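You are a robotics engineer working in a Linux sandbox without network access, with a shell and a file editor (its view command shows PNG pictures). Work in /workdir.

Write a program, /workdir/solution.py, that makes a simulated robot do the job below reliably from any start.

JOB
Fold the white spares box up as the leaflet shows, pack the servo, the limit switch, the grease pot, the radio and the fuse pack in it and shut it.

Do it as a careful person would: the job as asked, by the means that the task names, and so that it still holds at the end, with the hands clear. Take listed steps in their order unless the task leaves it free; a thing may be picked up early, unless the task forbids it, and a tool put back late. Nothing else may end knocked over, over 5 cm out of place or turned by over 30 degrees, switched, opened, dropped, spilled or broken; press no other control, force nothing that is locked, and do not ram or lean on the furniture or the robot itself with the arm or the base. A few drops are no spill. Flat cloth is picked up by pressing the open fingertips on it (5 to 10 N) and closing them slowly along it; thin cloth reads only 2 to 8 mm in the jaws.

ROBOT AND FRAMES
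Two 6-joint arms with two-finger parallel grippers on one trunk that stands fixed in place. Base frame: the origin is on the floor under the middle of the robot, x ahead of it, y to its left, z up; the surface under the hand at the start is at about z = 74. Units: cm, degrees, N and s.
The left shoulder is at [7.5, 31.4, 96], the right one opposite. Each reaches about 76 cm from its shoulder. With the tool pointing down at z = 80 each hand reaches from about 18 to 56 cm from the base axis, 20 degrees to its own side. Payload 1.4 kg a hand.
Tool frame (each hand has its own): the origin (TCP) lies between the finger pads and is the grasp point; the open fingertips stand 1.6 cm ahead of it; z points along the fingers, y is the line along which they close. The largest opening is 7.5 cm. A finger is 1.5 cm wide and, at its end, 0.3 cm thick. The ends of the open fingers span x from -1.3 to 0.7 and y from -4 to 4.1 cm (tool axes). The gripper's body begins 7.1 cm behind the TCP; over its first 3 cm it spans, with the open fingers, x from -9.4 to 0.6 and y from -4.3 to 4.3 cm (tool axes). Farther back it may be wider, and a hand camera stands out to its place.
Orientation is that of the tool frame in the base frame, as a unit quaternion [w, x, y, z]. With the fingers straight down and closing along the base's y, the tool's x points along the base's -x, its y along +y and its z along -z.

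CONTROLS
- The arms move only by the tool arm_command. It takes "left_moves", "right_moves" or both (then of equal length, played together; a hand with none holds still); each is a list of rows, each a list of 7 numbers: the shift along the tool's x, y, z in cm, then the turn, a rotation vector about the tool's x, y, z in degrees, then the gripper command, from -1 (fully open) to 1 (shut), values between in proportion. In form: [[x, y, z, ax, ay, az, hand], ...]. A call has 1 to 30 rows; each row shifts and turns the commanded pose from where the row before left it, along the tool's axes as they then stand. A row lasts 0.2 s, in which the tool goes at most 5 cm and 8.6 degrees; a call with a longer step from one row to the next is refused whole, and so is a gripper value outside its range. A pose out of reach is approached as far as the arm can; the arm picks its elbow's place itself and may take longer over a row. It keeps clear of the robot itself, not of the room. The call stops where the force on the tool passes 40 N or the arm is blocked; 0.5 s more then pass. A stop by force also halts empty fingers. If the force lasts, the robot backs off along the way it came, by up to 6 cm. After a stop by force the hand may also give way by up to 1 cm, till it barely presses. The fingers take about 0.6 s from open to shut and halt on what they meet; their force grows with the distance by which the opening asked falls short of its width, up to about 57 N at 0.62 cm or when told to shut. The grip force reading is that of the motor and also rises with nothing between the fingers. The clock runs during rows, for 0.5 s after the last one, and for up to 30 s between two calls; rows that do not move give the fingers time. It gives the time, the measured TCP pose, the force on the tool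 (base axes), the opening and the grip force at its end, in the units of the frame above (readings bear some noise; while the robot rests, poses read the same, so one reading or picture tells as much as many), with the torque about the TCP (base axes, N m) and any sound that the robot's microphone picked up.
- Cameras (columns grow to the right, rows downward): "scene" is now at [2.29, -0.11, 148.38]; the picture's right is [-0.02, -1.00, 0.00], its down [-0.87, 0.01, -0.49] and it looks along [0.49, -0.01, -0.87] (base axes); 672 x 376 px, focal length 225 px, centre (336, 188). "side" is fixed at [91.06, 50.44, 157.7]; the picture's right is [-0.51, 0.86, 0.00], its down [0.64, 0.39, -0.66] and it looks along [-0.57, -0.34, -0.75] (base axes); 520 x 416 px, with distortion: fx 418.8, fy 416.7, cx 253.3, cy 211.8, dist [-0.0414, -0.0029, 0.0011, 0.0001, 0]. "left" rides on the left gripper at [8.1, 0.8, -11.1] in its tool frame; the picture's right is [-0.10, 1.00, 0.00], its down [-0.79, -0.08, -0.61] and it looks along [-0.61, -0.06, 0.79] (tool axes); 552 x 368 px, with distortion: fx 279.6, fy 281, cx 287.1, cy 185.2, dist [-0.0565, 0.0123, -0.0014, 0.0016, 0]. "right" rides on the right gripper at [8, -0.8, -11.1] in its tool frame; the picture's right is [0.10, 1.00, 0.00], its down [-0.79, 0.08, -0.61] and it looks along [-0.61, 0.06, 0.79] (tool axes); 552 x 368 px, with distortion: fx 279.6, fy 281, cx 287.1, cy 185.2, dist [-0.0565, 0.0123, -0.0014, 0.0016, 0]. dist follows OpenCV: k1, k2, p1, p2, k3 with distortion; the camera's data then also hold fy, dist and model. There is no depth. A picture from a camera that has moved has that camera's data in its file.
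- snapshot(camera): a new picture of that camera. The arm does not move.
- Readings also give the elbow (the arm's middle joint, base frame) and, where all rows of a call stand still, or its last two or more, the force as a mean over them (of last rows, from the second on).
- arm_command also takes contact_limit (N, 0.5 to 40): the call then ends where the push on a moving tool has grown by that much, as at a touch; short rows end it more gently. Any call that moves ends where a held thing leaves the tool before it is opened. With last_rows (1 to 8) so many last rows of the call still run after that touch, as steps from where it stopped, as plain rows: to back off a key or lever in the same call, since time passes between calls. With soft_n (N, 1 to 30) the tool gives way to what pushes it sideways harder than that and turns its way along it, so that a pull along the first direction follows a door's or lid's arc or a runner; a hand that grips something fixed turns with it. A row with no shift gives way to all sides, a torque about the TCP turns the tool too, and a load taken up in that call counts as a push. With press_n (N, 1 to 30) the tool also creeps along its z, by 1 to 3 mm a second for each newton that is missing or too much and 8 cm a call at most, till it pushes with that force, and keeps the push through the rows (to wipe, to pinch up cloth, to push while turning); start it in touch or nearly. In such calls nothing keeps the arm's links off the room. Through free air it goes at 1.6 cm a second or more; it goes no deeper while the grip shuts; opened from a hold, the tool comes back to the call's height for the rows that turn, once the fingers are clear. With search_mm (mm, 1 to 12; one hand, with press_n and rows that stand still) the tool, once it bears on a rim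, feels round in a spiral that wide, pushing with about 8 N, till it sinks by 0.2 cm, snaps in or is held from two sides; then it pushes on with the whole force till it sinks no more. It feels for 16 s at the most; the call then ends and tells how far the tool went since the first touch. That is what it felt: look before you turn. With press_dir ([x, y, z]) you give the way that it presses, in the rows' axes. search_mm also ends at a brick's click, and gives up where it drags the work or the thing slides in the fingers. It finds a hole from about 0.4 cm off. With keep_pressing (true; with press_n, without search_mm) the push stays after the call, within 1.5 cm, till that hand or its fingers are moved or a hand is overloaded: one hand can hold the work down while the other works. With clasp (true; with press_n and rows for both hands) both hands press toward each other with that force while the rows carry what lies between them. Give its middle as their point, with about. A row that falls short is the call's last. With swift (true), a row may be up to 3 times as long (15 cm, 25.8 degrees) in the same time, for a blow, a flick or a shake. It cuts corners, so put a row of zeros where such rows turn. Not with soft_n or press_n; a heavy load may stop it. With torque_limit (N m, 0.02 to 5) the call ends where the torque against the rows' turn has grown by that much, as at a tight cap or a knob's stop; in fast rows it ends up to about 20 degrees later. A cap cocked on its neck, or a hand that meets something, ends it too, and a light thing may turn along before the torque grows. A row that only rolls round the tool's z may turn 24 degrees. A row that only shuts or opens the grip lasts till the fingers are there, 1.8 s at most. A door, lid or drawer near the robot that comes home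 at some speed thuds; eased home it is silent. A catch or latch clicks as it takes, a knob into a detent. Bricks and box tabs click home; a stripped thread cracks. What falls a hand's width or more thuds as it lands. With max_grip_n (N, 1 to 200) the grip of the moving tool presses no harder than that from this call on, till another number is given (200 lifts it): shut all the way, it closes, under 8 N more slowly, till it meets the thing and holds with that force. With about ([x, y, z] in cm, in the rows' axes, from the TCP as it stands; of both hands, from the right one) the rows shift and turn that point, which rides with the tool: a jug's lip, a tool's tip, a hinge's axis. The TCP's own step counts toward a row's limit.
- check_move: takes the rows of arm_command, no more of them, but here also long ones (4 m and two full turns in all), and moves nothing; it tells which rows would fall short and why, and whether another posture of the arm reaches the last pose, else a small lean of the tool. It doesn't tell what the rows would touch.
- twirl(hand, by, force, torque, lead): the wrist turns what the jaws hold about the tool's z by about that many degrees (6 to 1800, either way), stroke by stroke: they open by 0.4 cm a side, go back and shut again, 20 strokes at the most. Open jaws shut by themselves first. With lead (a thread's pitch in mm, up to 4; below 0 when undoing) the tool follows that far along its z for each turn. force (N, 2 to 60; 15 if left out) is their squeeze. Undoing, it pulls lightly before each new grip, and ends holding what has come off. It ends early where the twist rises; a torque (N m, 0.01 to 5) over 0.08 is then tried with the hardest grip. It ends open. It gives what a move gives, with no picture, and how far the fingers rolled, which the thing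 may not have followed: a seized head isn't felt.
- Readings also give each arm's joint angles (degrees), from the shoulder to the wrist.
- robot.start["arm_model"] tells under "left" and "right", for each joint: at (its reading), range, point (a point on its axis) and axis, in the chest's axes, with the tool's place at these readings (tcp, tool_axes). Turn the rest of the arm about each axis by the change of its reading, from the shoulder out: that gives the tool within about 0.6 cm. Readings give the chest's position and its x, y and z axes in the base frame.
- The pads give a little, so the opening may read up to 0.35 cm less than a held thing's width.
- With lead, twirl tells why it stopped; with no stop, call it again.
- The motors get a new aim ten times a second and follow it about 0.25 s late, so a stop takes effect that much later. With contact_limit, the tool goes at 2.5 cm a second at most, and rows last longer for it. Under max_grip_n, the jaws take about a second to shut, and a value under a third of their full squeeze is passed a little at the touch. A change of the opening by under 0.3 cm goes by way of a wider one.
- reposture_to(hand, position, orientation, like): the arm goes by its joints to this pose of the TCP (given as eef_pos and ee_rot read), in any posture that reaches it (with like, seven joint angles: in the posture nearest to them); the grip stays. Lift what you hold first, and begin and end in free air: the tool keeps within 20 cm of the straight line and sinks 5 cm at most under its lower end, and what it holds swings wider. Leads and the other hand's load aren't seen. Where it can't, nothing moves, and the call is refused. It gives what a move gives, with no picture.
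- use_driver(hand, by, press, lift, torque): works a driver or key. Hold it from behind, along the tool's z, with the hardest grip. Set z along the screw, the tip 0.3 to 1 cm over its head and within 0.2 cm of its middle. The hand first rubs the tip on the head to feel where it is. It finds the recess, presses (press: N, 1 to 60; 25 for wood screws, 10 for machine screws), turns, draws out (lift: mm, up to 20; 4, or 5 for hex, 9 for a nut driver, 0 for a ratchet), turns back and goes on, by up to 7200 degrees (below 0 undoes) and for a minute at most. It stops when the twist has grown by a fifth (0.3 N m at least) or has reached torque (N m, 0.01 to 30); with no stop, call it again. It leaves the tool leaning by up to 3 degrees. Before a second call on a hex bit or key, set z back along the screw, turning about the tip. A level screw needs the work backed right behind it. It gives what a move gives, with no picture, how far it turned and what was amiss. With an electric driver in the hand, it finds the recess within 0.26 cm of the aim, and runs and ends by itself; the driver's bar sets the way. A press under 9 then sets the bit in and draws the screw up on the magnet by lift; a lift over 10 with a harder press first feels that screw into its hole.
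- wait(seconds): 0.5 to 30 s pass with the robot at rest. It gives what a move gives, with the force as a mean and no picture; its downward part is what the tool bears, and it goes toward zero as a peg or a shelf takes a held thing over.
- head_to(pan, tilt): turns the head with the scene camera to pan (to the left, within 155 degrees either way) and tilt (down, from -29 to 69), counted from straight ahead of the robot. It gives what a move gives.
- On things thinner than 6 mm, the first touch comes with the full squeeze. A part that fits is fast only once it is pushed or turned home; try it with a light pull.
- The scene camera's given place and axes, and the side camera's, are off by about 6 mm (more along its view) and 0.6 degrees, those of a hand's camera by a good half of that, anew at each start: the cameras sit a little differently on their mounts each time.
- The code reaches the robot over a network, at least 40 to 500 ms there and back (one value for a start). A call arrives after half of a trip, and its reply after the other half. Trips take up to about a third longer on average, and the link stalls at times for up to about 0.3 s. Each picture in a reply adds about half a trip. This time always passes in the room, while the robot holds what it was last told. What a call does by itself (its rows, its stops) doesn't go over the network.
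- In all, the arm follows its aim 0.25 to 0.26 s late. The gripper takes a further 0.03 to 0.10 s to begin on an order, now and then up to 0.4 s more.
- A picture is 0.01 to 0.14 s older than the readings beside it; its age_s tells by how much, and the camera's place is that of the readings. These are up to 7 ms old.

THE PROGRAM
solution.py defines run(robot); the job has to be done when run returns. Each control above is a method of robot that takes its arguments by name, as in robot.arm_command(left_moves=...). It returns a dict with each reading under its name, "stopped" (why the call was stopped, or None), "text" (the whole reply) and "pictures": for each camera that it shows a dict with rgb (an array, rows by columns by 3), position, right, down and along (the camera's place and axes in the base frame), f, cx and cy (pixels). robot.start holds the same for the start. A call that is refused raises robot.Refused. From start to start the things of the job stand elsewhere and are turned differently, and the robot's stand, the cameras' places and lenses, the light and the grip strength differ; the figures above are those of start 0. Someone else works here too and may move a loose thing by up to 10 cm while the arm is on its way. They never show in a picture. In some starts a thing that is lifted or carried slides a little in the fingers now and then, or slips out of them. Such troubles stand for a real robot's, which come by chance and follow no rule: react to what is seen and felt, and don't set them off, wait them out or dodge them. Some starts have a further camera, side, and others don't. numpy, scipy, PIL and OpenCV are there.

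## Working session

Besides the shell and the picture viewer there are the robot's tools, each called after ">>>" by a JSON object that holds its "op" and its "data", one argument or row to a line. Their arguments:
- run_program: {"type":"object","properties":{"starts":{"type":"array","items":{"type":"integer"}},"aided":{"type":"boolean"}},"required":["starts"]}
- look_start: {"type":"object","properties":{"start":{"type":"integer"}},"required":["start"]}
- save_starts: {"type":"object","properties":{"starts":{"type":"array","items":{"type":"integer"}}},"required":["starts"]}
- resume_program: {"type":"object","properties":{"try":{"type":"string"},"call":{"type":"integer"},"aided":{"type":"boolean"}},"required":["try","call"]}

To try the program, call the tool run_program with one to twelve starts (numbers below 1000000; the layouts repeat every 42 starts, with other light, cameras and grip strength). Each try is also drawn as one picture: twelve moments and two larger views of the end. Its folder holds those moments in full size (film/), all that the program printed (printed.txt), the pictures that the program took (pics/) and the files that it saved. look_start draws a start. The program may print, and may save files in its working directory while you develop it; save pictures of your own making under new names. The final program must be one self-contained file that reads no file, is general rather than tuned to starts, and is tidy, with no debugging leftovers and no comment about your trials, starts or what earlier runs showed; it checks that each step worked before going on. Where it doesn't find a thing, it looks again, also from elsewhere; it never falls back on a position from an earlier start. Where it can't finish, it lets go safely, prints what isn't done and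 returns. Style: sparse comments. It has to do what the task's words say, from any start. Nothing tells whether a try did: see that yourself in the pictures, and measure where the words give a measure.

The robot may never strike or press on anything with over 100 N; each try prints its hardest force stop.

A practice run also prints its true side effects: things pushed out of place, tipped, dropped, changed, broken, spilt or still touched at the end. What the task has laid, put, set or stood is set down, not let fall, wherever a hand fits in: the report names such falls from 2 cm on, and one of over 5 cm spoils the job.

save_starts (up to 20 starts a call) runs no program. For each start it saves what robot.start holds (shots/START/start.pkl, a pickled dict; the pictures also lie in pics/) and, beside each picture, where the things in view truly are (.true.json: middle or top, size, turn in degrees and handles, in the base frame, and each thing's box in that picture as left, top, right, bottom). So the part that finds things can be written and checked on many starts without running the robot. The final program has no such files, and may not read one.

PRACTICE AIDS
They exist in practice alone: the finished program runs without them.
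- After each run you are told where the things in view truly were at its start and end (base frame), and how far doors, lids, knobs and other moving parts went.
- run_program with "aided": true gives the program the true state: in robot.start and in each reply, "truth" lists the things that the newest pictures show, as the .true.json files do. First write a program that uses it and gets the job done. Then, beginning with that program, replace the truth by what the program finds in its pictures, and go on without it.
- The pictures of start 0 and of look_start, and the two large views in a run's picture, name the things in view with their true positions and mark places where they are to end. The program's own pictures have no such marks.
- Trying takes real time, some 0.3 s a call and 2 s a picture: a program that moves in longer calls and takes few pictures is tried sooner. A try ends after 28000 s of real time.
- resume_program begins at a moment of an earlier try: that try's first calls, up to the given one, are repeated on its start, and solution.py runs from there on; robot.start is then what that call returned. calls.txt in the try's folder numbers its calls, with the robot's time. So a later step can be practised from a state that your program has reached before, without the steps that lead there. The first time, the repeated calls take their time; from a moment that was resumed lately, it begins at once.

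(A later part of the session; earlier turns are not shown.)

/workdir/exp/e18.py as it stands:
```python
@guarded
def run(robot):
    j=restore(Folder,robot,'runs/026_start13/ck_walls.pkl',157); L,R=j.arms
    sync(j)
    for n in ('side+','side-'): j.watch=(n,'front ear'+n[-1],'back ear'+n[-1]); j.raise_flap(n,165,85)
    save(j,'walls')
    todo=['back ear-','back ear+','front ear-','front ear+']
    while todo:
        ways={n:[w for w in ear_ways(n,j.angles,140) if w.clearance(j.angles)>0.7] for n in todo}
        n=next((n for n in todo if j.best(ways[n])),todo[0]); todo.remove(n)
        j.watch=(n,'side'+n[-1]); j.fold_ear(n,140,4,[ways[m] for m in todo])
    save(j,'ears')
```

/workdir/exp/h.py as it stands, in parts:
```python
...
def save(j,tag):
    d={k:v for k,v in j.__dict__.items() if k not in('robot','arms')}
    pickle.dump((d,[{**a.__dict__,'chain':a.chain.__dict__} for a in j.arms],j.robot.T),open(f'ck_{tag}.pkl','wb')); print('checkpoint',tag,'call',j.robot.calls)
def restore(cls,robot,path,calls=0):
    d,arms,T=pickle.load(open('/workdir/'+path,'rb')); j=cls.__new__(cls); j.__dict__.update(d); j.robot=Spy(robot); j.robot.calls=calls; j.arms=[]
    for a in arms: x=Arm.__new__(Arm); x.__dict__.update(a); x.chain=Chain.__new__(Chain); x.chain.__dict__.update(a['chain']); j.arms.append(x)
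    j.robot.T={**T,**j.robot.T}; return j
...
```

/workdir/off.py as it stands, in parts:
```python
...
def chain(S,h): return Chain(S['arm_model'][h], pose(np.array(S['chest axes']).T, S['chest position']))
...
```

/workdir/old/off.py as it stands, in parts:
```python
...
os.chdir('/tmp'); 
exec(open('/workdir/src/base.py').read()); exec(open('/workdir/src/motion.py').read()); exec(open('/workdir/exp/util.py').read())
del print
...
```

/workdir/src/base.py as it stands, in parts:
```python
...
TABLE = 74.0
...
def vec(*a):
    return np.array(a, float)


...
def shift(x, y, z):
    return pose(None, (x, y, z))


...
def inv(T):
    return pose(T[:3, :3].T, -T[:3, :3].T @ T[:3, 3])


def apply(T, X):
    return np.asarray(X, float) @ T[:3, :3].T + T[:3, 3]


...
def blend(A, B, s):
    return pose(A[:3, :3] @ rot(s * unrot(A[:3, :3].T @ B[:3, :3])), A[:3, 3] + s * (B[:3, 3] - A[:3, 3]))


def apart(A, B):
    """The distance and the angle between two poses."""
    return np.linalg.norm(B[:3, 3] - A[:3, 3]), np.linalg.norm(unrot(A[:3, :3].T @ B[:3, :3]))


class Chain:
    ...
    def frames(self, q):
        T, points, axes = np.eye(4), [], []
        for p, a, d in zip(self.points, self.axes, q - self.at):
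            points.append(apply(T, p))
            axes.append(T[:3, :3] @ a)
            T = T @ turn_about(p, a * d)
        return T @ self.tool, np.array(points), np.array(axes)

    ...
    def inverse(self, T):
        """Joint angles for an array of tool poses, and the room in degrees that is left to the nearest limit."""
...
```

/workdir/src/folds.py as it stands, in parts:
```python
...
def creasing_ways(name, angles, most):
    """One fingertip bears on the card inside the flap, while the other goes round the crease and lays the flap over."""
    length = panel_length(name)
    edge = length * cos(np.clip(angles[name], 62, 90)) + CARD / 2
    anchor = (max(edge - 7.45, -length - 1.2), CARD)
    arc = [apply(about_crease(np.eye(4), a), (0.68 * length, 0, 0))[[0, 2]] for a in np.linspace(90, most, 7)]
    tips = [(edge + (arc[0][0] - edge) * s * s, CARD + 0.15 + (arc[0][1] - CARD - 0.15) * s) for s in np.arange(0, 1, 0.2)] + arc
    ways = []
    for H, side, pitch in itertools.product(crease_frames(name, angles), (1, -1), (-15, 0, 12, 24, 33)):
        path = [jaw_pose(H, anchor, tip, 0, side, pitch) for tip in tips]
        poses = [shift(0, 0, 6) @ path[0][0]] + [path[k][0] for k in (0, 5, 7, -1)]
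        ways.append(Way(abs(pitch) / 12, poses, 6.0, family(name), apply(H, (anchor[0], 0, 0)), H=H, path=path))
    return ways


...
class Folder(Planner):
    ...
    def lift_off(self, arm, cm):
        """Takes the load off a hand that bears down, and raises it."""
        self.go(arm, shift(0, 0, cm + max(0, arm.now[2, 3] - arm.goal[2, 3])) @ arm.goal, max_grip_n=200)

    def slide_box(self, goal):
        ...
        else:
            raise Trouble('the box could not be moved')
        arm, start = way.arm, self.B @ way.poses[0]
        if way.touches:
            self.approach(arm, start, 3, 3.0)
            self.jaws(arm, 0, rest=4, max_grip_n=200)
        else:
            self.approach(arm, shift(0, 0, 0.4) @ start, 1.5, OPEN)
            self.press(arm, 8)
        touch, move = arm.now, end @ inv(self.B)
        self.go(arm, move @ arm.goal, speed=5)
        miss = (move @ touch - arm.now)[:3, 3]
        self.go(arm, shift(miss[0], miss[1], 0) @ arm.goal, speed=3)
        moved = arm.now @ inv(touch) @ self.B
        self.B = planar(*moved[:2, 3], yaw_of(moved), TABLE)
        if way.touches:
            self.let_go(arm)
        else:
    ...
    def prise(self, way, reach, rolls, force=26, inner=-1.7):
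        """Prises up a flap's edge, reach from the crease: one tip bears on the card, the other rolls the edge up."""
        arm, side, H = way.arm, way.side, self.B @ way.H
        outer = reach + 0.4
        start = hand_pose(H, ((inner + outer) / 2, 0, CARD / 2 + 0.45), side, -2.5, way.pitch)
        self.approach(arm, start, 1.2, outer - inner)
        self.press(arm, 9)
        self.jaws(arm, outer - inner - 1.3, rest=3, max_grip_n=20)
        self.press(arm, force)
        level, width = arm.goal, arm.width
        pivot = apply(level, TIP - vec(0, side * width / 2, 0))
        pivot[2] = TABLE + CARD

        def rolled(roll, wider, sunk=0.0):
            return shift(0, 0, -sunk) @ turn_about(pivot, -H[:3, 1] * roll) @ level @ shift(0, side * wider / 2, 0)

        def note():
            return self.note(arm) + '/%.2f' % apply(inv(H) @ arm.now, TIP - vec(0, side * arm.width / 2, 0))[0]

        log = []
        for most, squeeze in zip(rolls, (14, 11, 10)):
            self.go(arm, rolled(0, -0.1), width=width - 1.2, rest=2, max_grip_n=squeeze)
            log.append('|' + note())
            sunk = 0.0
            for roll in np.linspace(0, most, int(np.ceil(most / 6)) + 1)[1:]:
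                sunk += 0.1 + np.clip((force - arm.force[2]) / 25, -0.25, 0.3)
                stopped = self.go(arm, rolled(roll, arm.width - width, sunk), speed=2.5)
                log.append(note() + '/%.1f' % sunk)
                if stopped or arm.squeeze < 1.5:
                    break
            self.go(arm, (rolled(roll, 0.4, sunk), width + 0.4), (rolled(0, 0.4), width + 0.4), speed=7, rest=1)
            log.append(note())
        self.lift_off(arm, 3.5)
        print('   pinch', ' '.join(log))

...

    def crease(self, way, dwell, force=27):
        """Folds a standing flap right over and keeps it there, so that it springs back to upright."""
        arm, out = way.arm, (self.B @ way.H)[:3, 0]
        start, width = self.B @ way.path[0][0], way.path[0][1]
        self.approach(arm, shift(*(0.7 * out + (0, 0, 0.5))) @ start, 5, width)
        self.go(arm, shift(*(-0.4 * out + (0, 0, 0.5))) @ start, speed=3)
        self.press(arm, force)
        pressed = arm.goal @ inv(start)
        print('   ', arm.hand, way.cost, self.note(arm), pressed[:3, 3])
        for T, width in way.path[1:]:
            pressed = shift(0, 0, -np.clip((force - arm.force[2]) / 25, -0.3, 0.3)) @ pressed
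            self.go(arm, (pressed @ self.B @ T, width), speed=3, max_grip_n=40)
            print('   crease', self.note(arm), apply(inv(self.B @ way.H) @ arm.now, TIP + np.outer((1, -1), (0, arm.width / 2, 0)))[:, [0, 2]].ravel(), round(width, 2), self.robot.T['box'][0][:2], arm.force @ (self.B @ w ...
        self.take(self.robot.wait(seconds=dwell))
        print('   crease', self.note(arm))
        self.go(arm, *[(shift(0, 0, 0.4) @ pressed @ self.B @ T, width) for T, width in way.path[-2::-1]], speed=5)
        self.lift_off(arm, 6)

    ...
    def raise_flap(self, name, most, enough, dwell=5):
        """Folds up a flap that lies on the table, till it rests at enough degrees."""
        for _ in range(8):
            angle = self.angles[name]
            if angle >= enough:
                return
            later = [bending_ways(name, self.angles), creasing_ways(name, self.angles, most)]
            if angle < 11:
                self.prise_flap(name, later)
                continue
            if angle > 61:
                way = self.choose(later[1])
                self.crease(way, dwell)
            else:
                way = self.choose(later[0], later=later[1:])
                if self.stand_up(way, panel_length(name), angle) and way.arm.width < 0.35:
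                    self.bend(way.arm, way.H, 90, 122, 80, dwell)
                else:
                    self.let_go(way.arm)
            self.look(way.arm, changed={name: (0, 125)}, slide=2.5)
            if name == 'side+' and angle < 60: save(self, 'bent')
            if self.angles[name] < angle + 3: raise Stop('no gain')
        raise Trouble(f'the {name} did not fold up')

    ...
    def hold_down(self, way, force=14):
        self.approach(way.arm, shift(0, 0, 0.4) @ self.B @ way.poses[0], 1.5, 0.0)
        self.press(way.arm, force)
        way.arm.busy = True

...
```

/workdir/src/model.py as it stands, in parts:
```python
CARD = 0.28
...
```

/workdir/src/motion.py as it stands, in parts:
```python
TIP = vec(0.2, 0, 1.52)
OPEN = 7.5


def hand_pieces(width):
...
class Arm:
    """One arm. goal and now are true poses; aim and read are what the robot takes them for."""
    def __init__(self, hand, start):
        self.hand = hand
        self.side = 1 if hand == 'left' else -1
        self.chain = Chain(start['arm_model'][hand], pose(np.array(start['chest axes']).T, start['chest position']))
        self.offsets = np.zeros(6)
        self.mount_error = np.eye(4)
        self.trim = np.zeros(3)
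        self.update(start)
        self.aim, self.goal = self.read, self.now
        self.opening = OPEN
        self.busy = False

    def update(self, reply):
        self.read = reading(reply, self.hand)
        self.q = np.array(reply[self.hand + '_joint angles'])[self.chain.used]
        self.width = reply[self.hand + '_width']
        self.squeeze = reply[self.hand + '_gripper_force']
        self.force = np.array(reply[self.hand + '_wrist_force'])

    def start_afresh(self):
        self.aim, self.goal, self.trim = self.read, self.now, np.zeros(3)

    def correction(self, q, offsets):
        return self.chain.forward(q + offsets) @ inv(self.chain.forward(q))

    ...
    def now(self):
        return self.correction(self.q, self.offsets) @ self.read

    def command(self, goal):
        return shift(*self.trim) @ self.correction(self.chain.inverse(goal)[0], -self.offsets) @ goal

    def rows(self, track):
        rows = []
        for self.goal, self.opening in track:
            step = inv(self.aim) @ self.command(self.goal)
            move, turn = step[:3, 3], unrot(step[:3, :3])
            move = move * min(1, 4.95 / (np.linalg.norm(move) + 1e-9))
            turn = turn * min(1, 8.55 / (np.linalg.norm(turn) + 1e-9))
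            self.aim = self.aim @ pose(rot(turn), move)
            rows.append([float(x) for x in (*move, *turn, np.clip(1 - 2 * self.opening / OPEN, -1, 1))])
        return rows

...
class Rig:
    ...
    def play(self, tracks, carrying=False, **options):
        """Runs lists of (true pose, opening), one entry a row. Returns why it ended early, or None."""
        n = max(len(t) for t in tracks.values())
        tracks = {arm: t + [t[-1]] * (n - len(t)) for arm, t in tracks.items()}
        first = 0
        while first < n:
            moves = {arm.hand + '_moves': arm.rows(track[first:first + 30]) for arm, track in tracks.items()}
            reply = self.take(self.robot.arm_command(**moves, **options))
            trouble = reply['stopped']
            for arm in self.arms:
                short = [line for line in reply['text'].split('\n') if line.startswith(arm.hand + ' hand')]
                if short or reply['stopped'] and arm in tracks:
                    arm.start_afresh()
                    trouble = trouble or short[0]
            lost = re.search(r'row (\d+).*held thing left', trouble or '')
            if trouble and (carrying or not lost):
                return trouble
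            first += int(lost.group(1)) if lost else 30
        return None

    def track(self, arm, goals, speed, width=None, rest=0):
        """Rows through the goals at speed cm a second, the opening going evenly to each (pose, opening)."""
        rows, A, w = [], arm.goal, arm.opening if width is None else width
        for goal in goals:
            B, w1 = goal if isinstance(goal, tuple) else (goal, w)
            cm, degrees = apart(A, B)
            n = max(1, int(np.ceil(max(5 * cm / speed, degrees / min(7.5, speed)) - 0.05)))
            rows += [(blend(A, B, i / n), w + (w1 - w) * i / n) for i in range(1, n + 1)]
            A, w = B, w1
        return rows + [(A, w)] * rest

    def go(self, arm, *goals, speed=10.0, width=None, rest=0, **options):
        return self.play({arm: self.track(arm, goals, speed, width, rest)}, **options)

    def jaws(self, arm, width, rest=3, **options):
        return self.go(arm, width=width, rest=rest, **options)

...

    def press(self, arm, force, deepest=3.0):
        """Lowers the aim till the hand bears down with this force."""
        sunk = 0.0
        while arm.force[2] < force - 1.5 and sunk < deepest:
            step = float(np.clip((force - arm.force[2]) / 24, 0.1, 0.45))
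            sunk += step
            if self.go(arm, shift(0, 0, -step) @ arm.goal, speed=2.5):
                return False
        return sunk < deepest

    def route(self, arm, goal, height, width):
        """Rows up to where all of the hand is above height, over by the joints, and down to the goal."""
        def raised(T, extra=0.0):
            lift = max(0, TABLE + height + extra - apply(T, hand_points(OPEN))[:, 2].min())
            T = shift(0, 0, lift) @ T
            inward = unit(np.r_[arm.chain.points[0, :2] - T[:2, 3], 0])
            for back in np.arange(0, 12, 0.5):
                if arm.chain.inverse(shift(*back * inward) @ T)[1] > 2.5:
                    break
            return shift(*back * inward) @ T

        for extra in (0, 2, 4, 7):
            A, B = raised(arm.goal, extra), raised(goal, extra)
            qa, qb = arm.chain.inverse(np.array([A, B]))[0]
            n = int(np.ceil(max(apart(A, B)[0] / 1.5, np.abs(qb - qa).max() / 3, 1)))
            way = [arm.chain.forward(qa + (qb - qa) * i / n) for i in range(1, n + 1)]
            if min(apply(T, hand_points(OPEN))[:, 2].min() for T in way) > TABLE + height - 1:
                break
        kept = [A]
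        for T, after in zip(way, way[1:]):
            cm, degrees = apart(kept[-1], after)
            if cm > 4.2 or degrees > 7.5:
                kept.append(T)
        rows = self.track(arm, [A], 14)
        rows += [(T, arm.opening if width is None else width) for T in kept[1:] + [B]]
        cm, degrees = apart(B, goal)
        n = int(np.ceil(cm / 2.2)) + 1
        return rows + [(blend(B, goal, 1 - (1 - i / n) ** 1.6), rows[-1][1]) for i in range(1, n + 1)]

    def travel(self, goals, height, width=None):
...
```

```bash
cd /workdir && python3 - <<'E'
p='src/motion.py'; s=open(p).read()
s=s.replace('''OPEN = 7.5
''','''OPEN = 7.5
STIFFNESS = vec(470, 620, 450, 60, 24, 21)  # of the joints, in N cm a degree
''')
s=s.replace('''        self.trim = np.zeros(3)
        self.update(start)
        self.aim, self.goal = self.read, self.now
''','''        self.update(start)
        self.start_afresh()
''')
s=s.replace('''        self.aim, self.goal, self.trim = self.read, self.now, np.zeros(3)
''','''        self.aim, self.goal, self.trim, self.load = self.read, self.now, np.zeros(3), np.zeros(2)
''')
s=s.replace('''    def command(self, goal):
        return shift(*self.trim) @ self.correction(self.chain.inverse(goal)[0], -self.offsets) @ goal
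''','''    def command(self):
        """The aim that brings the hand to its goal while the two fingertips bear down with their load."""
        q = self.chain.inverse(self.goal)[0]
        _, points, axes = self.chain.frames(q)
        tips = apply(self.goal, TIP + np.outer((-1, 1), (0, self.opening / 2, 0)))
        torque = sum((np.cross(tip - points, (0, 0, load)) * axes).sum(1) for tip, load in zip(tips, self.load))
        return shift(*self.trim) @ self.correction(q, -self.offsets - torque / STIFFNESS) @ self.goal
''')
s=s.replace('''        for self.goal, self.opening in track:
            step = inv(self.aim) @ self.command(self.goal)
''','''        for self.goal, self.opening, self.load in track:
            step = inv(self.aim) @ self.command()
''')
s=s.replace('"""Runs lists of (true pose, opening), one entry a row.','"""Runs lists of (true pose, opening, load), one entry a row.')
s=s.replace('''    def track(self, arm, goals, speed, width=None, rest=0):''','''    def track(self, arm, goals, speed, width=None, rest=0, load=None):''')
s=s.replace('''        return rows + [(A, w)] * rest

    def go(self, arm, *goals, speed=10.0, width=None, rest=0, **options):
        return self.play({arm: self.track(arm, goals, speed, width, rest)}, **options)
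''','''        rows += [(A, w)] * rest
        loads = np.linspace(arm.load, arm.load if load is None else load, len(rows) + 1)[1:]
        return [(*row, share) for row, share in zip(rows, loads)]

    def go(self, arm, *goals, speed=10.0, width=None, rest=0, load=None, **options):
        return self.play({arm: self.track(arm, goals, speed, width, rest, load)}, **options)
''')
i=s.index('    def press('); k=s.index('    def route(')
s=s[:i]+'''    def press(self, arm, load, gap=0.0):
        """Lowers the hand by the gap that is left, and makes its two fingertips bear down with these forces."""
        load = np.array(load, float)
        if gap:
            self.go(arm, shift(0, 0, -gap - 0.15) @ arm.goal, speed=2.5)
        self.go(arm, shift(0, 0, -0.02 * (load - arm.load).sum()) @ arm.goal, load=load, rest=3)
        for _ in range(3):
            if abs(self.sinking(arm)) < 0.14 or self.go(arm, shift(0, 0, -self.sinking(arm)) @ arm.goal, speed=2.5):
                break

    def sinking(self, arm):
        """How much deeper a hand has to go to bear down with its load."""
        return float(np.clip((arm.load.sum() - arm.force[2]) / 22, -0.3, 0.3))

'''+s[k:]
s=s.replace('''        rows += [(T, arm.opening if width is None else width) for T in kept[1:] + [B]]
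        cm, degrees = apart(B, goal)
        n = int(np.ceil(cm / 2.2)) + 1
        return rows + [(blend(B, goal, 1 - (1 - i / n) ** 1.6), rows[-1][1]) for i in range(1, n + 1)]
''','''        n = int(np.ceil(apart(B, goal)[0] / 2.2)) + 1
        way = kept[1:] + [blend(B, goal, 1 - (1 - i / n) ** 1.6) for i in range(n + 1)]
        return rows + [(T, arm.opening if width is None else width, np.zeros(2)) for T in way]
''')
open(p,'w').write(s)

p='src/folds.py'; s=open(p).read()
s=s.replace('''        self.go(arm, shift(0, 0, cm + max(0, arm.now[2, 3] - arm.goal[2, 3])) @ arm.goal, max_grip_n=200)
''','''        rows = self.track(arm, [shift(0, 0, 0.02 * arm.load.sum()) @ arm.goal], 10, rest=2, load=(0, 0))
        arm.load = np.zeros(2)
        self.play({arm: rows + self.track(arm, [shift(0, 0, cm + 0.5) @ arm.goal], 10)[1:]}, max_grip_n=200)
''')
s=s.replace("            self.press(arm, 8)\n","            self.press(arm, (4, 4), 0.4)\n")
s=s.replace("""        self.press(arm, 9)
        self.jaws(arm, outer - inner - 1.3, rest=3, max_grip_n=20)
        self.press(arm, force)
""","""        self.press(arm, (4.5, 4.5), 0.45)
        self.jaws(arm, outer - inner - 1.3, rest=3, max_grip_n=20)
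        flat, rolling = vec(0.6, 0.4)[::side] * force, vec(1, 0)[::side] * force
        self.press(arm, flat)
""")
s=s.replace("""        pivot[2] = TABLE + CARD
""","")
s=s.replace("""                sunk += 0.1 + np.clip((force - arm.force[2]) / 25, -0.25, 0.3)
                stopped = self.go(arm, rolled(roll, arm.width - width, sunk), speed=2.5)
""","""                sunk += 0.7 * self.sinking(arm)
                stopped = self.go(arm, rolled(roll, arm.width - width, sunk), speed=2.5, load=rolling)
""")
s=s.replace("""(rolled(0, 0.4), width + 0.4), speed=7, rest=1)""","""(rolled(0, 0.4), width + 0.4), speed=7, rest=1, load=flat)""")
s=s.replace("""        self.press(arm, force)
        pressed = arm.goal @ inv(start)
""","""        self.press(arm, vec(force, 0)[::way.side], 0.5)
        pressed = arm.goal @ inv(start)
""").replace("def crease(self, way, dwell, force=27):","def crease(self, way, dwell, force=22):")
s=s.replace("shift(0, 0, -np.clip((force - arm.force[2]) / 25, -0.3, 0.3)) @ pressed","shift(0, 0, -0.7 * self.sinking(arm)) @ pressed")
s=s.replace("[(shift(0, 0, 0.4) @ pressed @ self.B @ T, width) for T, width in way.path[-2::-1]], speed=5)","[(pressed @ self.B @ T, width) for T, width in way.path[-2::-1]], speed=5)")
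s=s.replace("(anchor[0], 0, 0)), H=H, path=path)","(anchor[0], 0, 0)), H=H, side=side, path=path)")
s=s.replace("        self.press(way.arm, force)\n","        self.press(way.arm, (force / 2, force / 2), 0.4)\n")
s=s.replace("            if name == 'side+' and angle < 60: save(self, 'bent')\n","")
open(p,'w').write(s)
p='exp/h.py'; s=open(p).read()
s=s.replace("x=Arm.__new__(Arm); x.__dict__.update(a);","x=Arm.__new__(Arm); x.load=np.zeros(2); x.__dict__.update(a);")
open(p,'w').write(s)
E
sed -i "s#runs/026_start13/ck_walls.pkl',157#runs/036_start13/ck_bent.pkl',175#" exp/e18.py; ./b2 exp/e18.py
```

```text
(no output)
```

>>> {"op": "resume_program", "data": {
  "try": "runs/036_start13",
  "call": 175,
  "aided": true
}}

```text
start 13: the program ran to its end; ended at 399 s after 54 calls; force stops 0; side effects: none; picture: runs/038_start13/film.png
truly, at the start (base frame, cm): white spares box middle [41.7, 1.5, 74.1], turned 18.0 degrees; servo middle [62.0, -21.9, 75.0], turned 0.0 degrees; white spares box inside top [41.7, 1.7, 74.3], turned 18.0 degrees; limit switch middle [46.9, -24.4, 74.9], turned -113.0 degrees; grease pot middle [27.3, -25.6, 75.2], turned -82.0 degrees; radio middle [28.4, 48.6, 75.0], turned -118.0 degrees; fuse pack middle [50.3, 37.4, 75.1], turned 163.0 degrees; white spares box left front ear middle [34.8, -13.0, 74.1], turned to -0.0 degrees (shut 90.0, open 0.0); white spares box wall top middle [46.1, -12.2, 74.1], turned to -0.0 degrees (shut 90.0, open 0.0); white spares box inner wall middle [47.0, -14.8, 74.1], turned to 0.0 degrees (shut 90.0, open 0.0); white spares box front wall middle [45.3, -9.5, 74.1], turned to -0.0 degrees (shut 90.0, open 0.0); white spares box left side middle [31.2, -1.8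, 74.1], turned to 0.0 degrees (shut 90.0, open 0.0); line sensor middle [34.0, -36.5, 75.8], turned -90.0 degrees; long spacer middle [45.0, -36.4, 76.3], turned -90.0 degrees; white spares box lid flap middle [31.6, 33.3, 74.1], turned to 0.0 degrees (shut 90.0, open 0.0); white spares box right front ear middle [55.9, -6.3, 74.1], turned to -0.0 degrees (shut 90.0, open 0.0)
truly, at the end (base frame, cm): white spares box middle [36.9, 1.3, 74.1], turned 12.0 degrees; servo middle [62.0, -21.9, 75.0], turned 0.0 degrees; white spares box inside top [36.9, 1.5, 74.3], turned 12.0 degrees; limit switch middle [46.9, -24.4, 74.9], turned -113.0 degrees; grease pot middle [27.3, -25.6, 75.2], turned -82.0 degrees; radio middle [28.4, 48.6, 75.0], turned -118.0 degrees; fuse pack middle [50.3, 37.4, 75.1], turned 163.0 degrees; white spares box right front ear middle [48.3, -8.2, 76.6], turned to -1.1 degrees (shut 90.0, open 0.0); white spares box right side middle [45.8, 3.2, 76.6], turned to 80.3 degrees (shut 90.0, open 0.0); white spares box front wall middle [39.4, -10.0, 74.2], turned to 0.7 degrees (shut 90.0, open 0.0); white spares box wall top middle [39.9, -12.8, 74.2], turned to -0.1 degrees (shut 90.0, open 0.0); white spares box inner wall middle [40.5, -15.4, 74.2], turned to -0.0 degrees (shut 90.0, open 0.0); white spares box left front ear middle [30.1, -12.1, 76.4], turned to -0.0 degrees (shut 90.0, open 0.0); white spares box left side middle [27.6, -0.7, 76.5], turned to 69.1 degrees (shut 90.0, open 0.0); white spares box right back ear middle [43.4, 14.6, 76.6], turned to -1.1 degrees (shut 90.0, open 0.0); white spares box back wall middle [34.5, 12.7, 74.1], turned to -0.0 degrees (shut 90.0, open 0.0)
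truly, parts that move: white spares box left front ear turns from 90 (shut) to 0 (open) degrees: -0 at the start, -0 to -0 on the way, -0 at the end; white spares box wall top turns from 90 (shut) to 0 (open) degrees: -0 at the start, -0.1 to -0 on the way, -0.1 at the end; white spares box inner wall turns from 90 (shut) to 0 (open) degrees: 0 at the start, 0 to 0 on the way, -0 at the end; white spares box front wall turns from 90 (shut) to 0 (open) degrees: -0 at the start, -0 to 0.7 on the way, 0.7 at the end; white spares box left side turns from 90 (shut) to 0 (open) degrees: 0 at the start, 0 to 69.2 on the way, 69.1 at the end; white spares box lid flap turns from 90 (shut) to 0 (open) degrees: 0 at the start, 0 to 0 on the way, 0 at the end; white spares box right front ear turns from 90 (shut) to 0 (open) degrees: -0 at the start, -5.3 to 0.2 on the way, -1.1 at the end; white spares box right back ear turns from 90 (shut) to 0 (open) degrees: 0.6 at the start, -5.3 to 0.6 on the way, -1.1 at the end
```

```bash
cd /workdir && ./show '[-12:]'
```

```text
/workdir/runs/038_start13
aim-read left [0.52 0.47]
aim-read right [0.37 0.85]
[179 322s] look   B=(37.7,1.3,14.6) true(38.7,1.2,14) side+=70/70 side-=69/69 share 0.69
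    right 0.0 70,0,1/0/7.46/21 [-0.39 -0.1  -0.75]
   crease 73,0,1/0/7.46/23 [-6.09 -0.27  1.34  0.32] 7.42 [38.4, 1.2] [ 3.    2.01 22.7 ]
   crease 77,0,1/0/7.46/24 [-6.21 -0.3   1.15  0.9 ] 7.31 [38.4, 1.2] [ 1.92  0.63 23.9 ]
   crease 85,0,1/0/7.13/25 [-6.2  -0.3   0.69  1.53] 7.13 [38.4, 1.2] [ 1.08  1.37 25.  ]
   crease 93,0,1/0/6.83/24 [-6.15 -0.21  0.23  2.23] 6.88 [38.4, 1.2] [-0.82  0.01 24.2 ]
   crease 97,0,1/0/6.52/23 [-5.89 -0.18 -0.17  2.94] 6.6 [38.4, 1.2] [-1.81 -0.98 23.4 ]
   crease 106,0,1/0/5.83/23 [-5.78 -0.14 -0.81  2.9 ] 5.95 [38.4, 1.2] [-2.44 -1.02 23.3 ]
   crease 113,0,1/0/5.18/20 [-5.73 -0.1  -1.44  2.8 ] 5.25 [38.4, 1.2] [-0.96 -0.89 19.9 ]
   crease 121,0,1/0/4.44/20 [-5.61 -0.13 -1.98  2.43] 4.52 [38.4, 1.3] [-1.27 -0.91 20.  ]
   crease 128,0,1/0/3.77/19 [-5.51 -0.1  -2.41  2.05] 3.8 [38.4, 1.3] [-3.88 -2.19 18.8 ]
   crease 136,-2,-2/3/3.17/16 [-5.18 -0.07 -2.48  1.58] 3.12 [38.4, 1.3] [-2.79 -2.37 15.8 ]
   crease 136,-3,-3/4/2.62/16 [-4.25 -0.17 -1.85  0.86] 2.58 [38.4, 1.3] [-1.05 -0.86 16.3 ]
   crease 136,-3,-3/4/2.62/17
[205 366s] look right side+ B=(37.1,1.3,14.1) true(38.0,1.3,13) side+=79/80 side-=69/69 share 0.70
    right 0.0 80,-1,-1/0/7.19/23 [-0.39 -0.1  -0.59]
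   crease 84,-1,-1/0/7.19/24 [-7.08 -0.36  0.08  0.26] 7.22 [37.6, 1.2] [ 1.7  0.6 23.8]
   crease 88,-1,-1/0/7.19/24 [-7.11 -0.29 -0.02  0.94] 7.19 [37.6, 1.2] [ 1.82  0.26 24.4 ]
   crease 92,-1,-1/0/7.18/25 [-7.12 -0.28 -0.18  1.54] 7.15 [37.6, 1.2] [ 0.34 -0.29 24.9 ]
   crease 96,-1,-1/0/7.04/25 [-7.06 -0.24 -0.46  2.22] 7.1 [37.6, 1.2] [-0.1 -0.8 25.2]
   crease 99,-1,-1/0/7.06/24 [-7.06 -0.16 -0.71  2.93] 7.03 [37.6, 1.2] [-2.09 -0.51 24.3 ]
   crease 109,-1,-1/0/6.30/23 [-6.93 -0.11 -1.41  2.92] 6.37 [37.6, 1.3] [-1.51 -1.48 23.1 ]
   crease 117,-1,-1/0/5.63/25 [-6.87 -0.11 -2.03  2.78] 5.66 [37.6, 1.3] [-2.21 -0.99 25.3 ]
   crease 126,-1,-1/0/4.90/22 [-6.78 -0.1  -2.59  2.45] 4.93 [37.6, 1.3] [-2.09 -0.09 22.1 ]
   crease 135,-2,-2/0/4.20/18 [-6.6  -0.06 -2.99  2.08] 4.22 [37.6, 1.3] [-3.71 -2.88 17.6 ]
   crease 137,-5,-5/3/3.60/14 [-6.03 -0.03 -2.84  1.65] 3.56 [37.6, 1.3] [-0.92 -2.45 14.2 ]
   crease 136,-2,-2/3/3.11/15 [-5.26 -0.12 -2.35  0.98] 3.05 [37.5, 1.3] [-1.36 -2.54 15.3 ]
   crease 136,-3,-3/3/3.11/16
[229 399s] look right side+ B=(36.0,1.3,12.8) true(36.9,1.3,12) side+=79/80 side-=69/69 share 0.68
STOP Stop no gain
```

```bash
cd /workdir && ls && wc -l src/*.py exp/h.py && cat b2 show
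```

```text
__pycache__
b
b2
exp
fit0.py
lib0.py
lk.py
mont.py
off.py
old
pics
runs
shots
show
solution.py
src
start0
v
  194 src/base.py
   82 src/bench.py
   88 src/calib.py
  337 src/folds.py
  109 src/model.py
  249 src/motion.py
  120 src/plan.py
   53 src/scene.py
  179 src/track.py
   92 exp/h.py
 1503 total
#!/bin/bash
cd /workdir; ./b src/{base,model,track,scene,motion,calib,bench,plan,folds}.py $(ls src/items.py src/job.py 2>/dev/null) exp/h.py "$@"
#!/usr/bin/env python3
import sys,glob,os
sys.path.insert(0,'/workdir')
from mont import *
d=sorted(glob.glob('/workdir/runs/*'),key=lambda x:int(os.path.basename(x).split('_')[0]))[-1]
a=sys.argv[1:]
if a and a[0].startswith('runs'): d='/workdir/'+a.pop(0)
print(d)
if os.path.exists(d+'/log.txt') and '-q' not in a: print(open(d+'/log.txt').read())
p=open(d+'/printed.txt').read()
if p.strip() and '-q' not in a: print(p[-1500:])
f=[x for x in sorted(glob.glob(d+'/pics/*.png')) if '/000_' not in x]
a=[x for x in a if x!='-q']
if a: f=eval('f'+a[0])
if f: mont([Image.open(x).rotate(0 if 'side' in x or 'scene' in x else 180) for x in f],3 if len(f)<=9 else 4,'/workdir/v/a.png',labels=[x[-14:] for x in f],scale=0.9 if len(f)<=9 else 0.7)
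```

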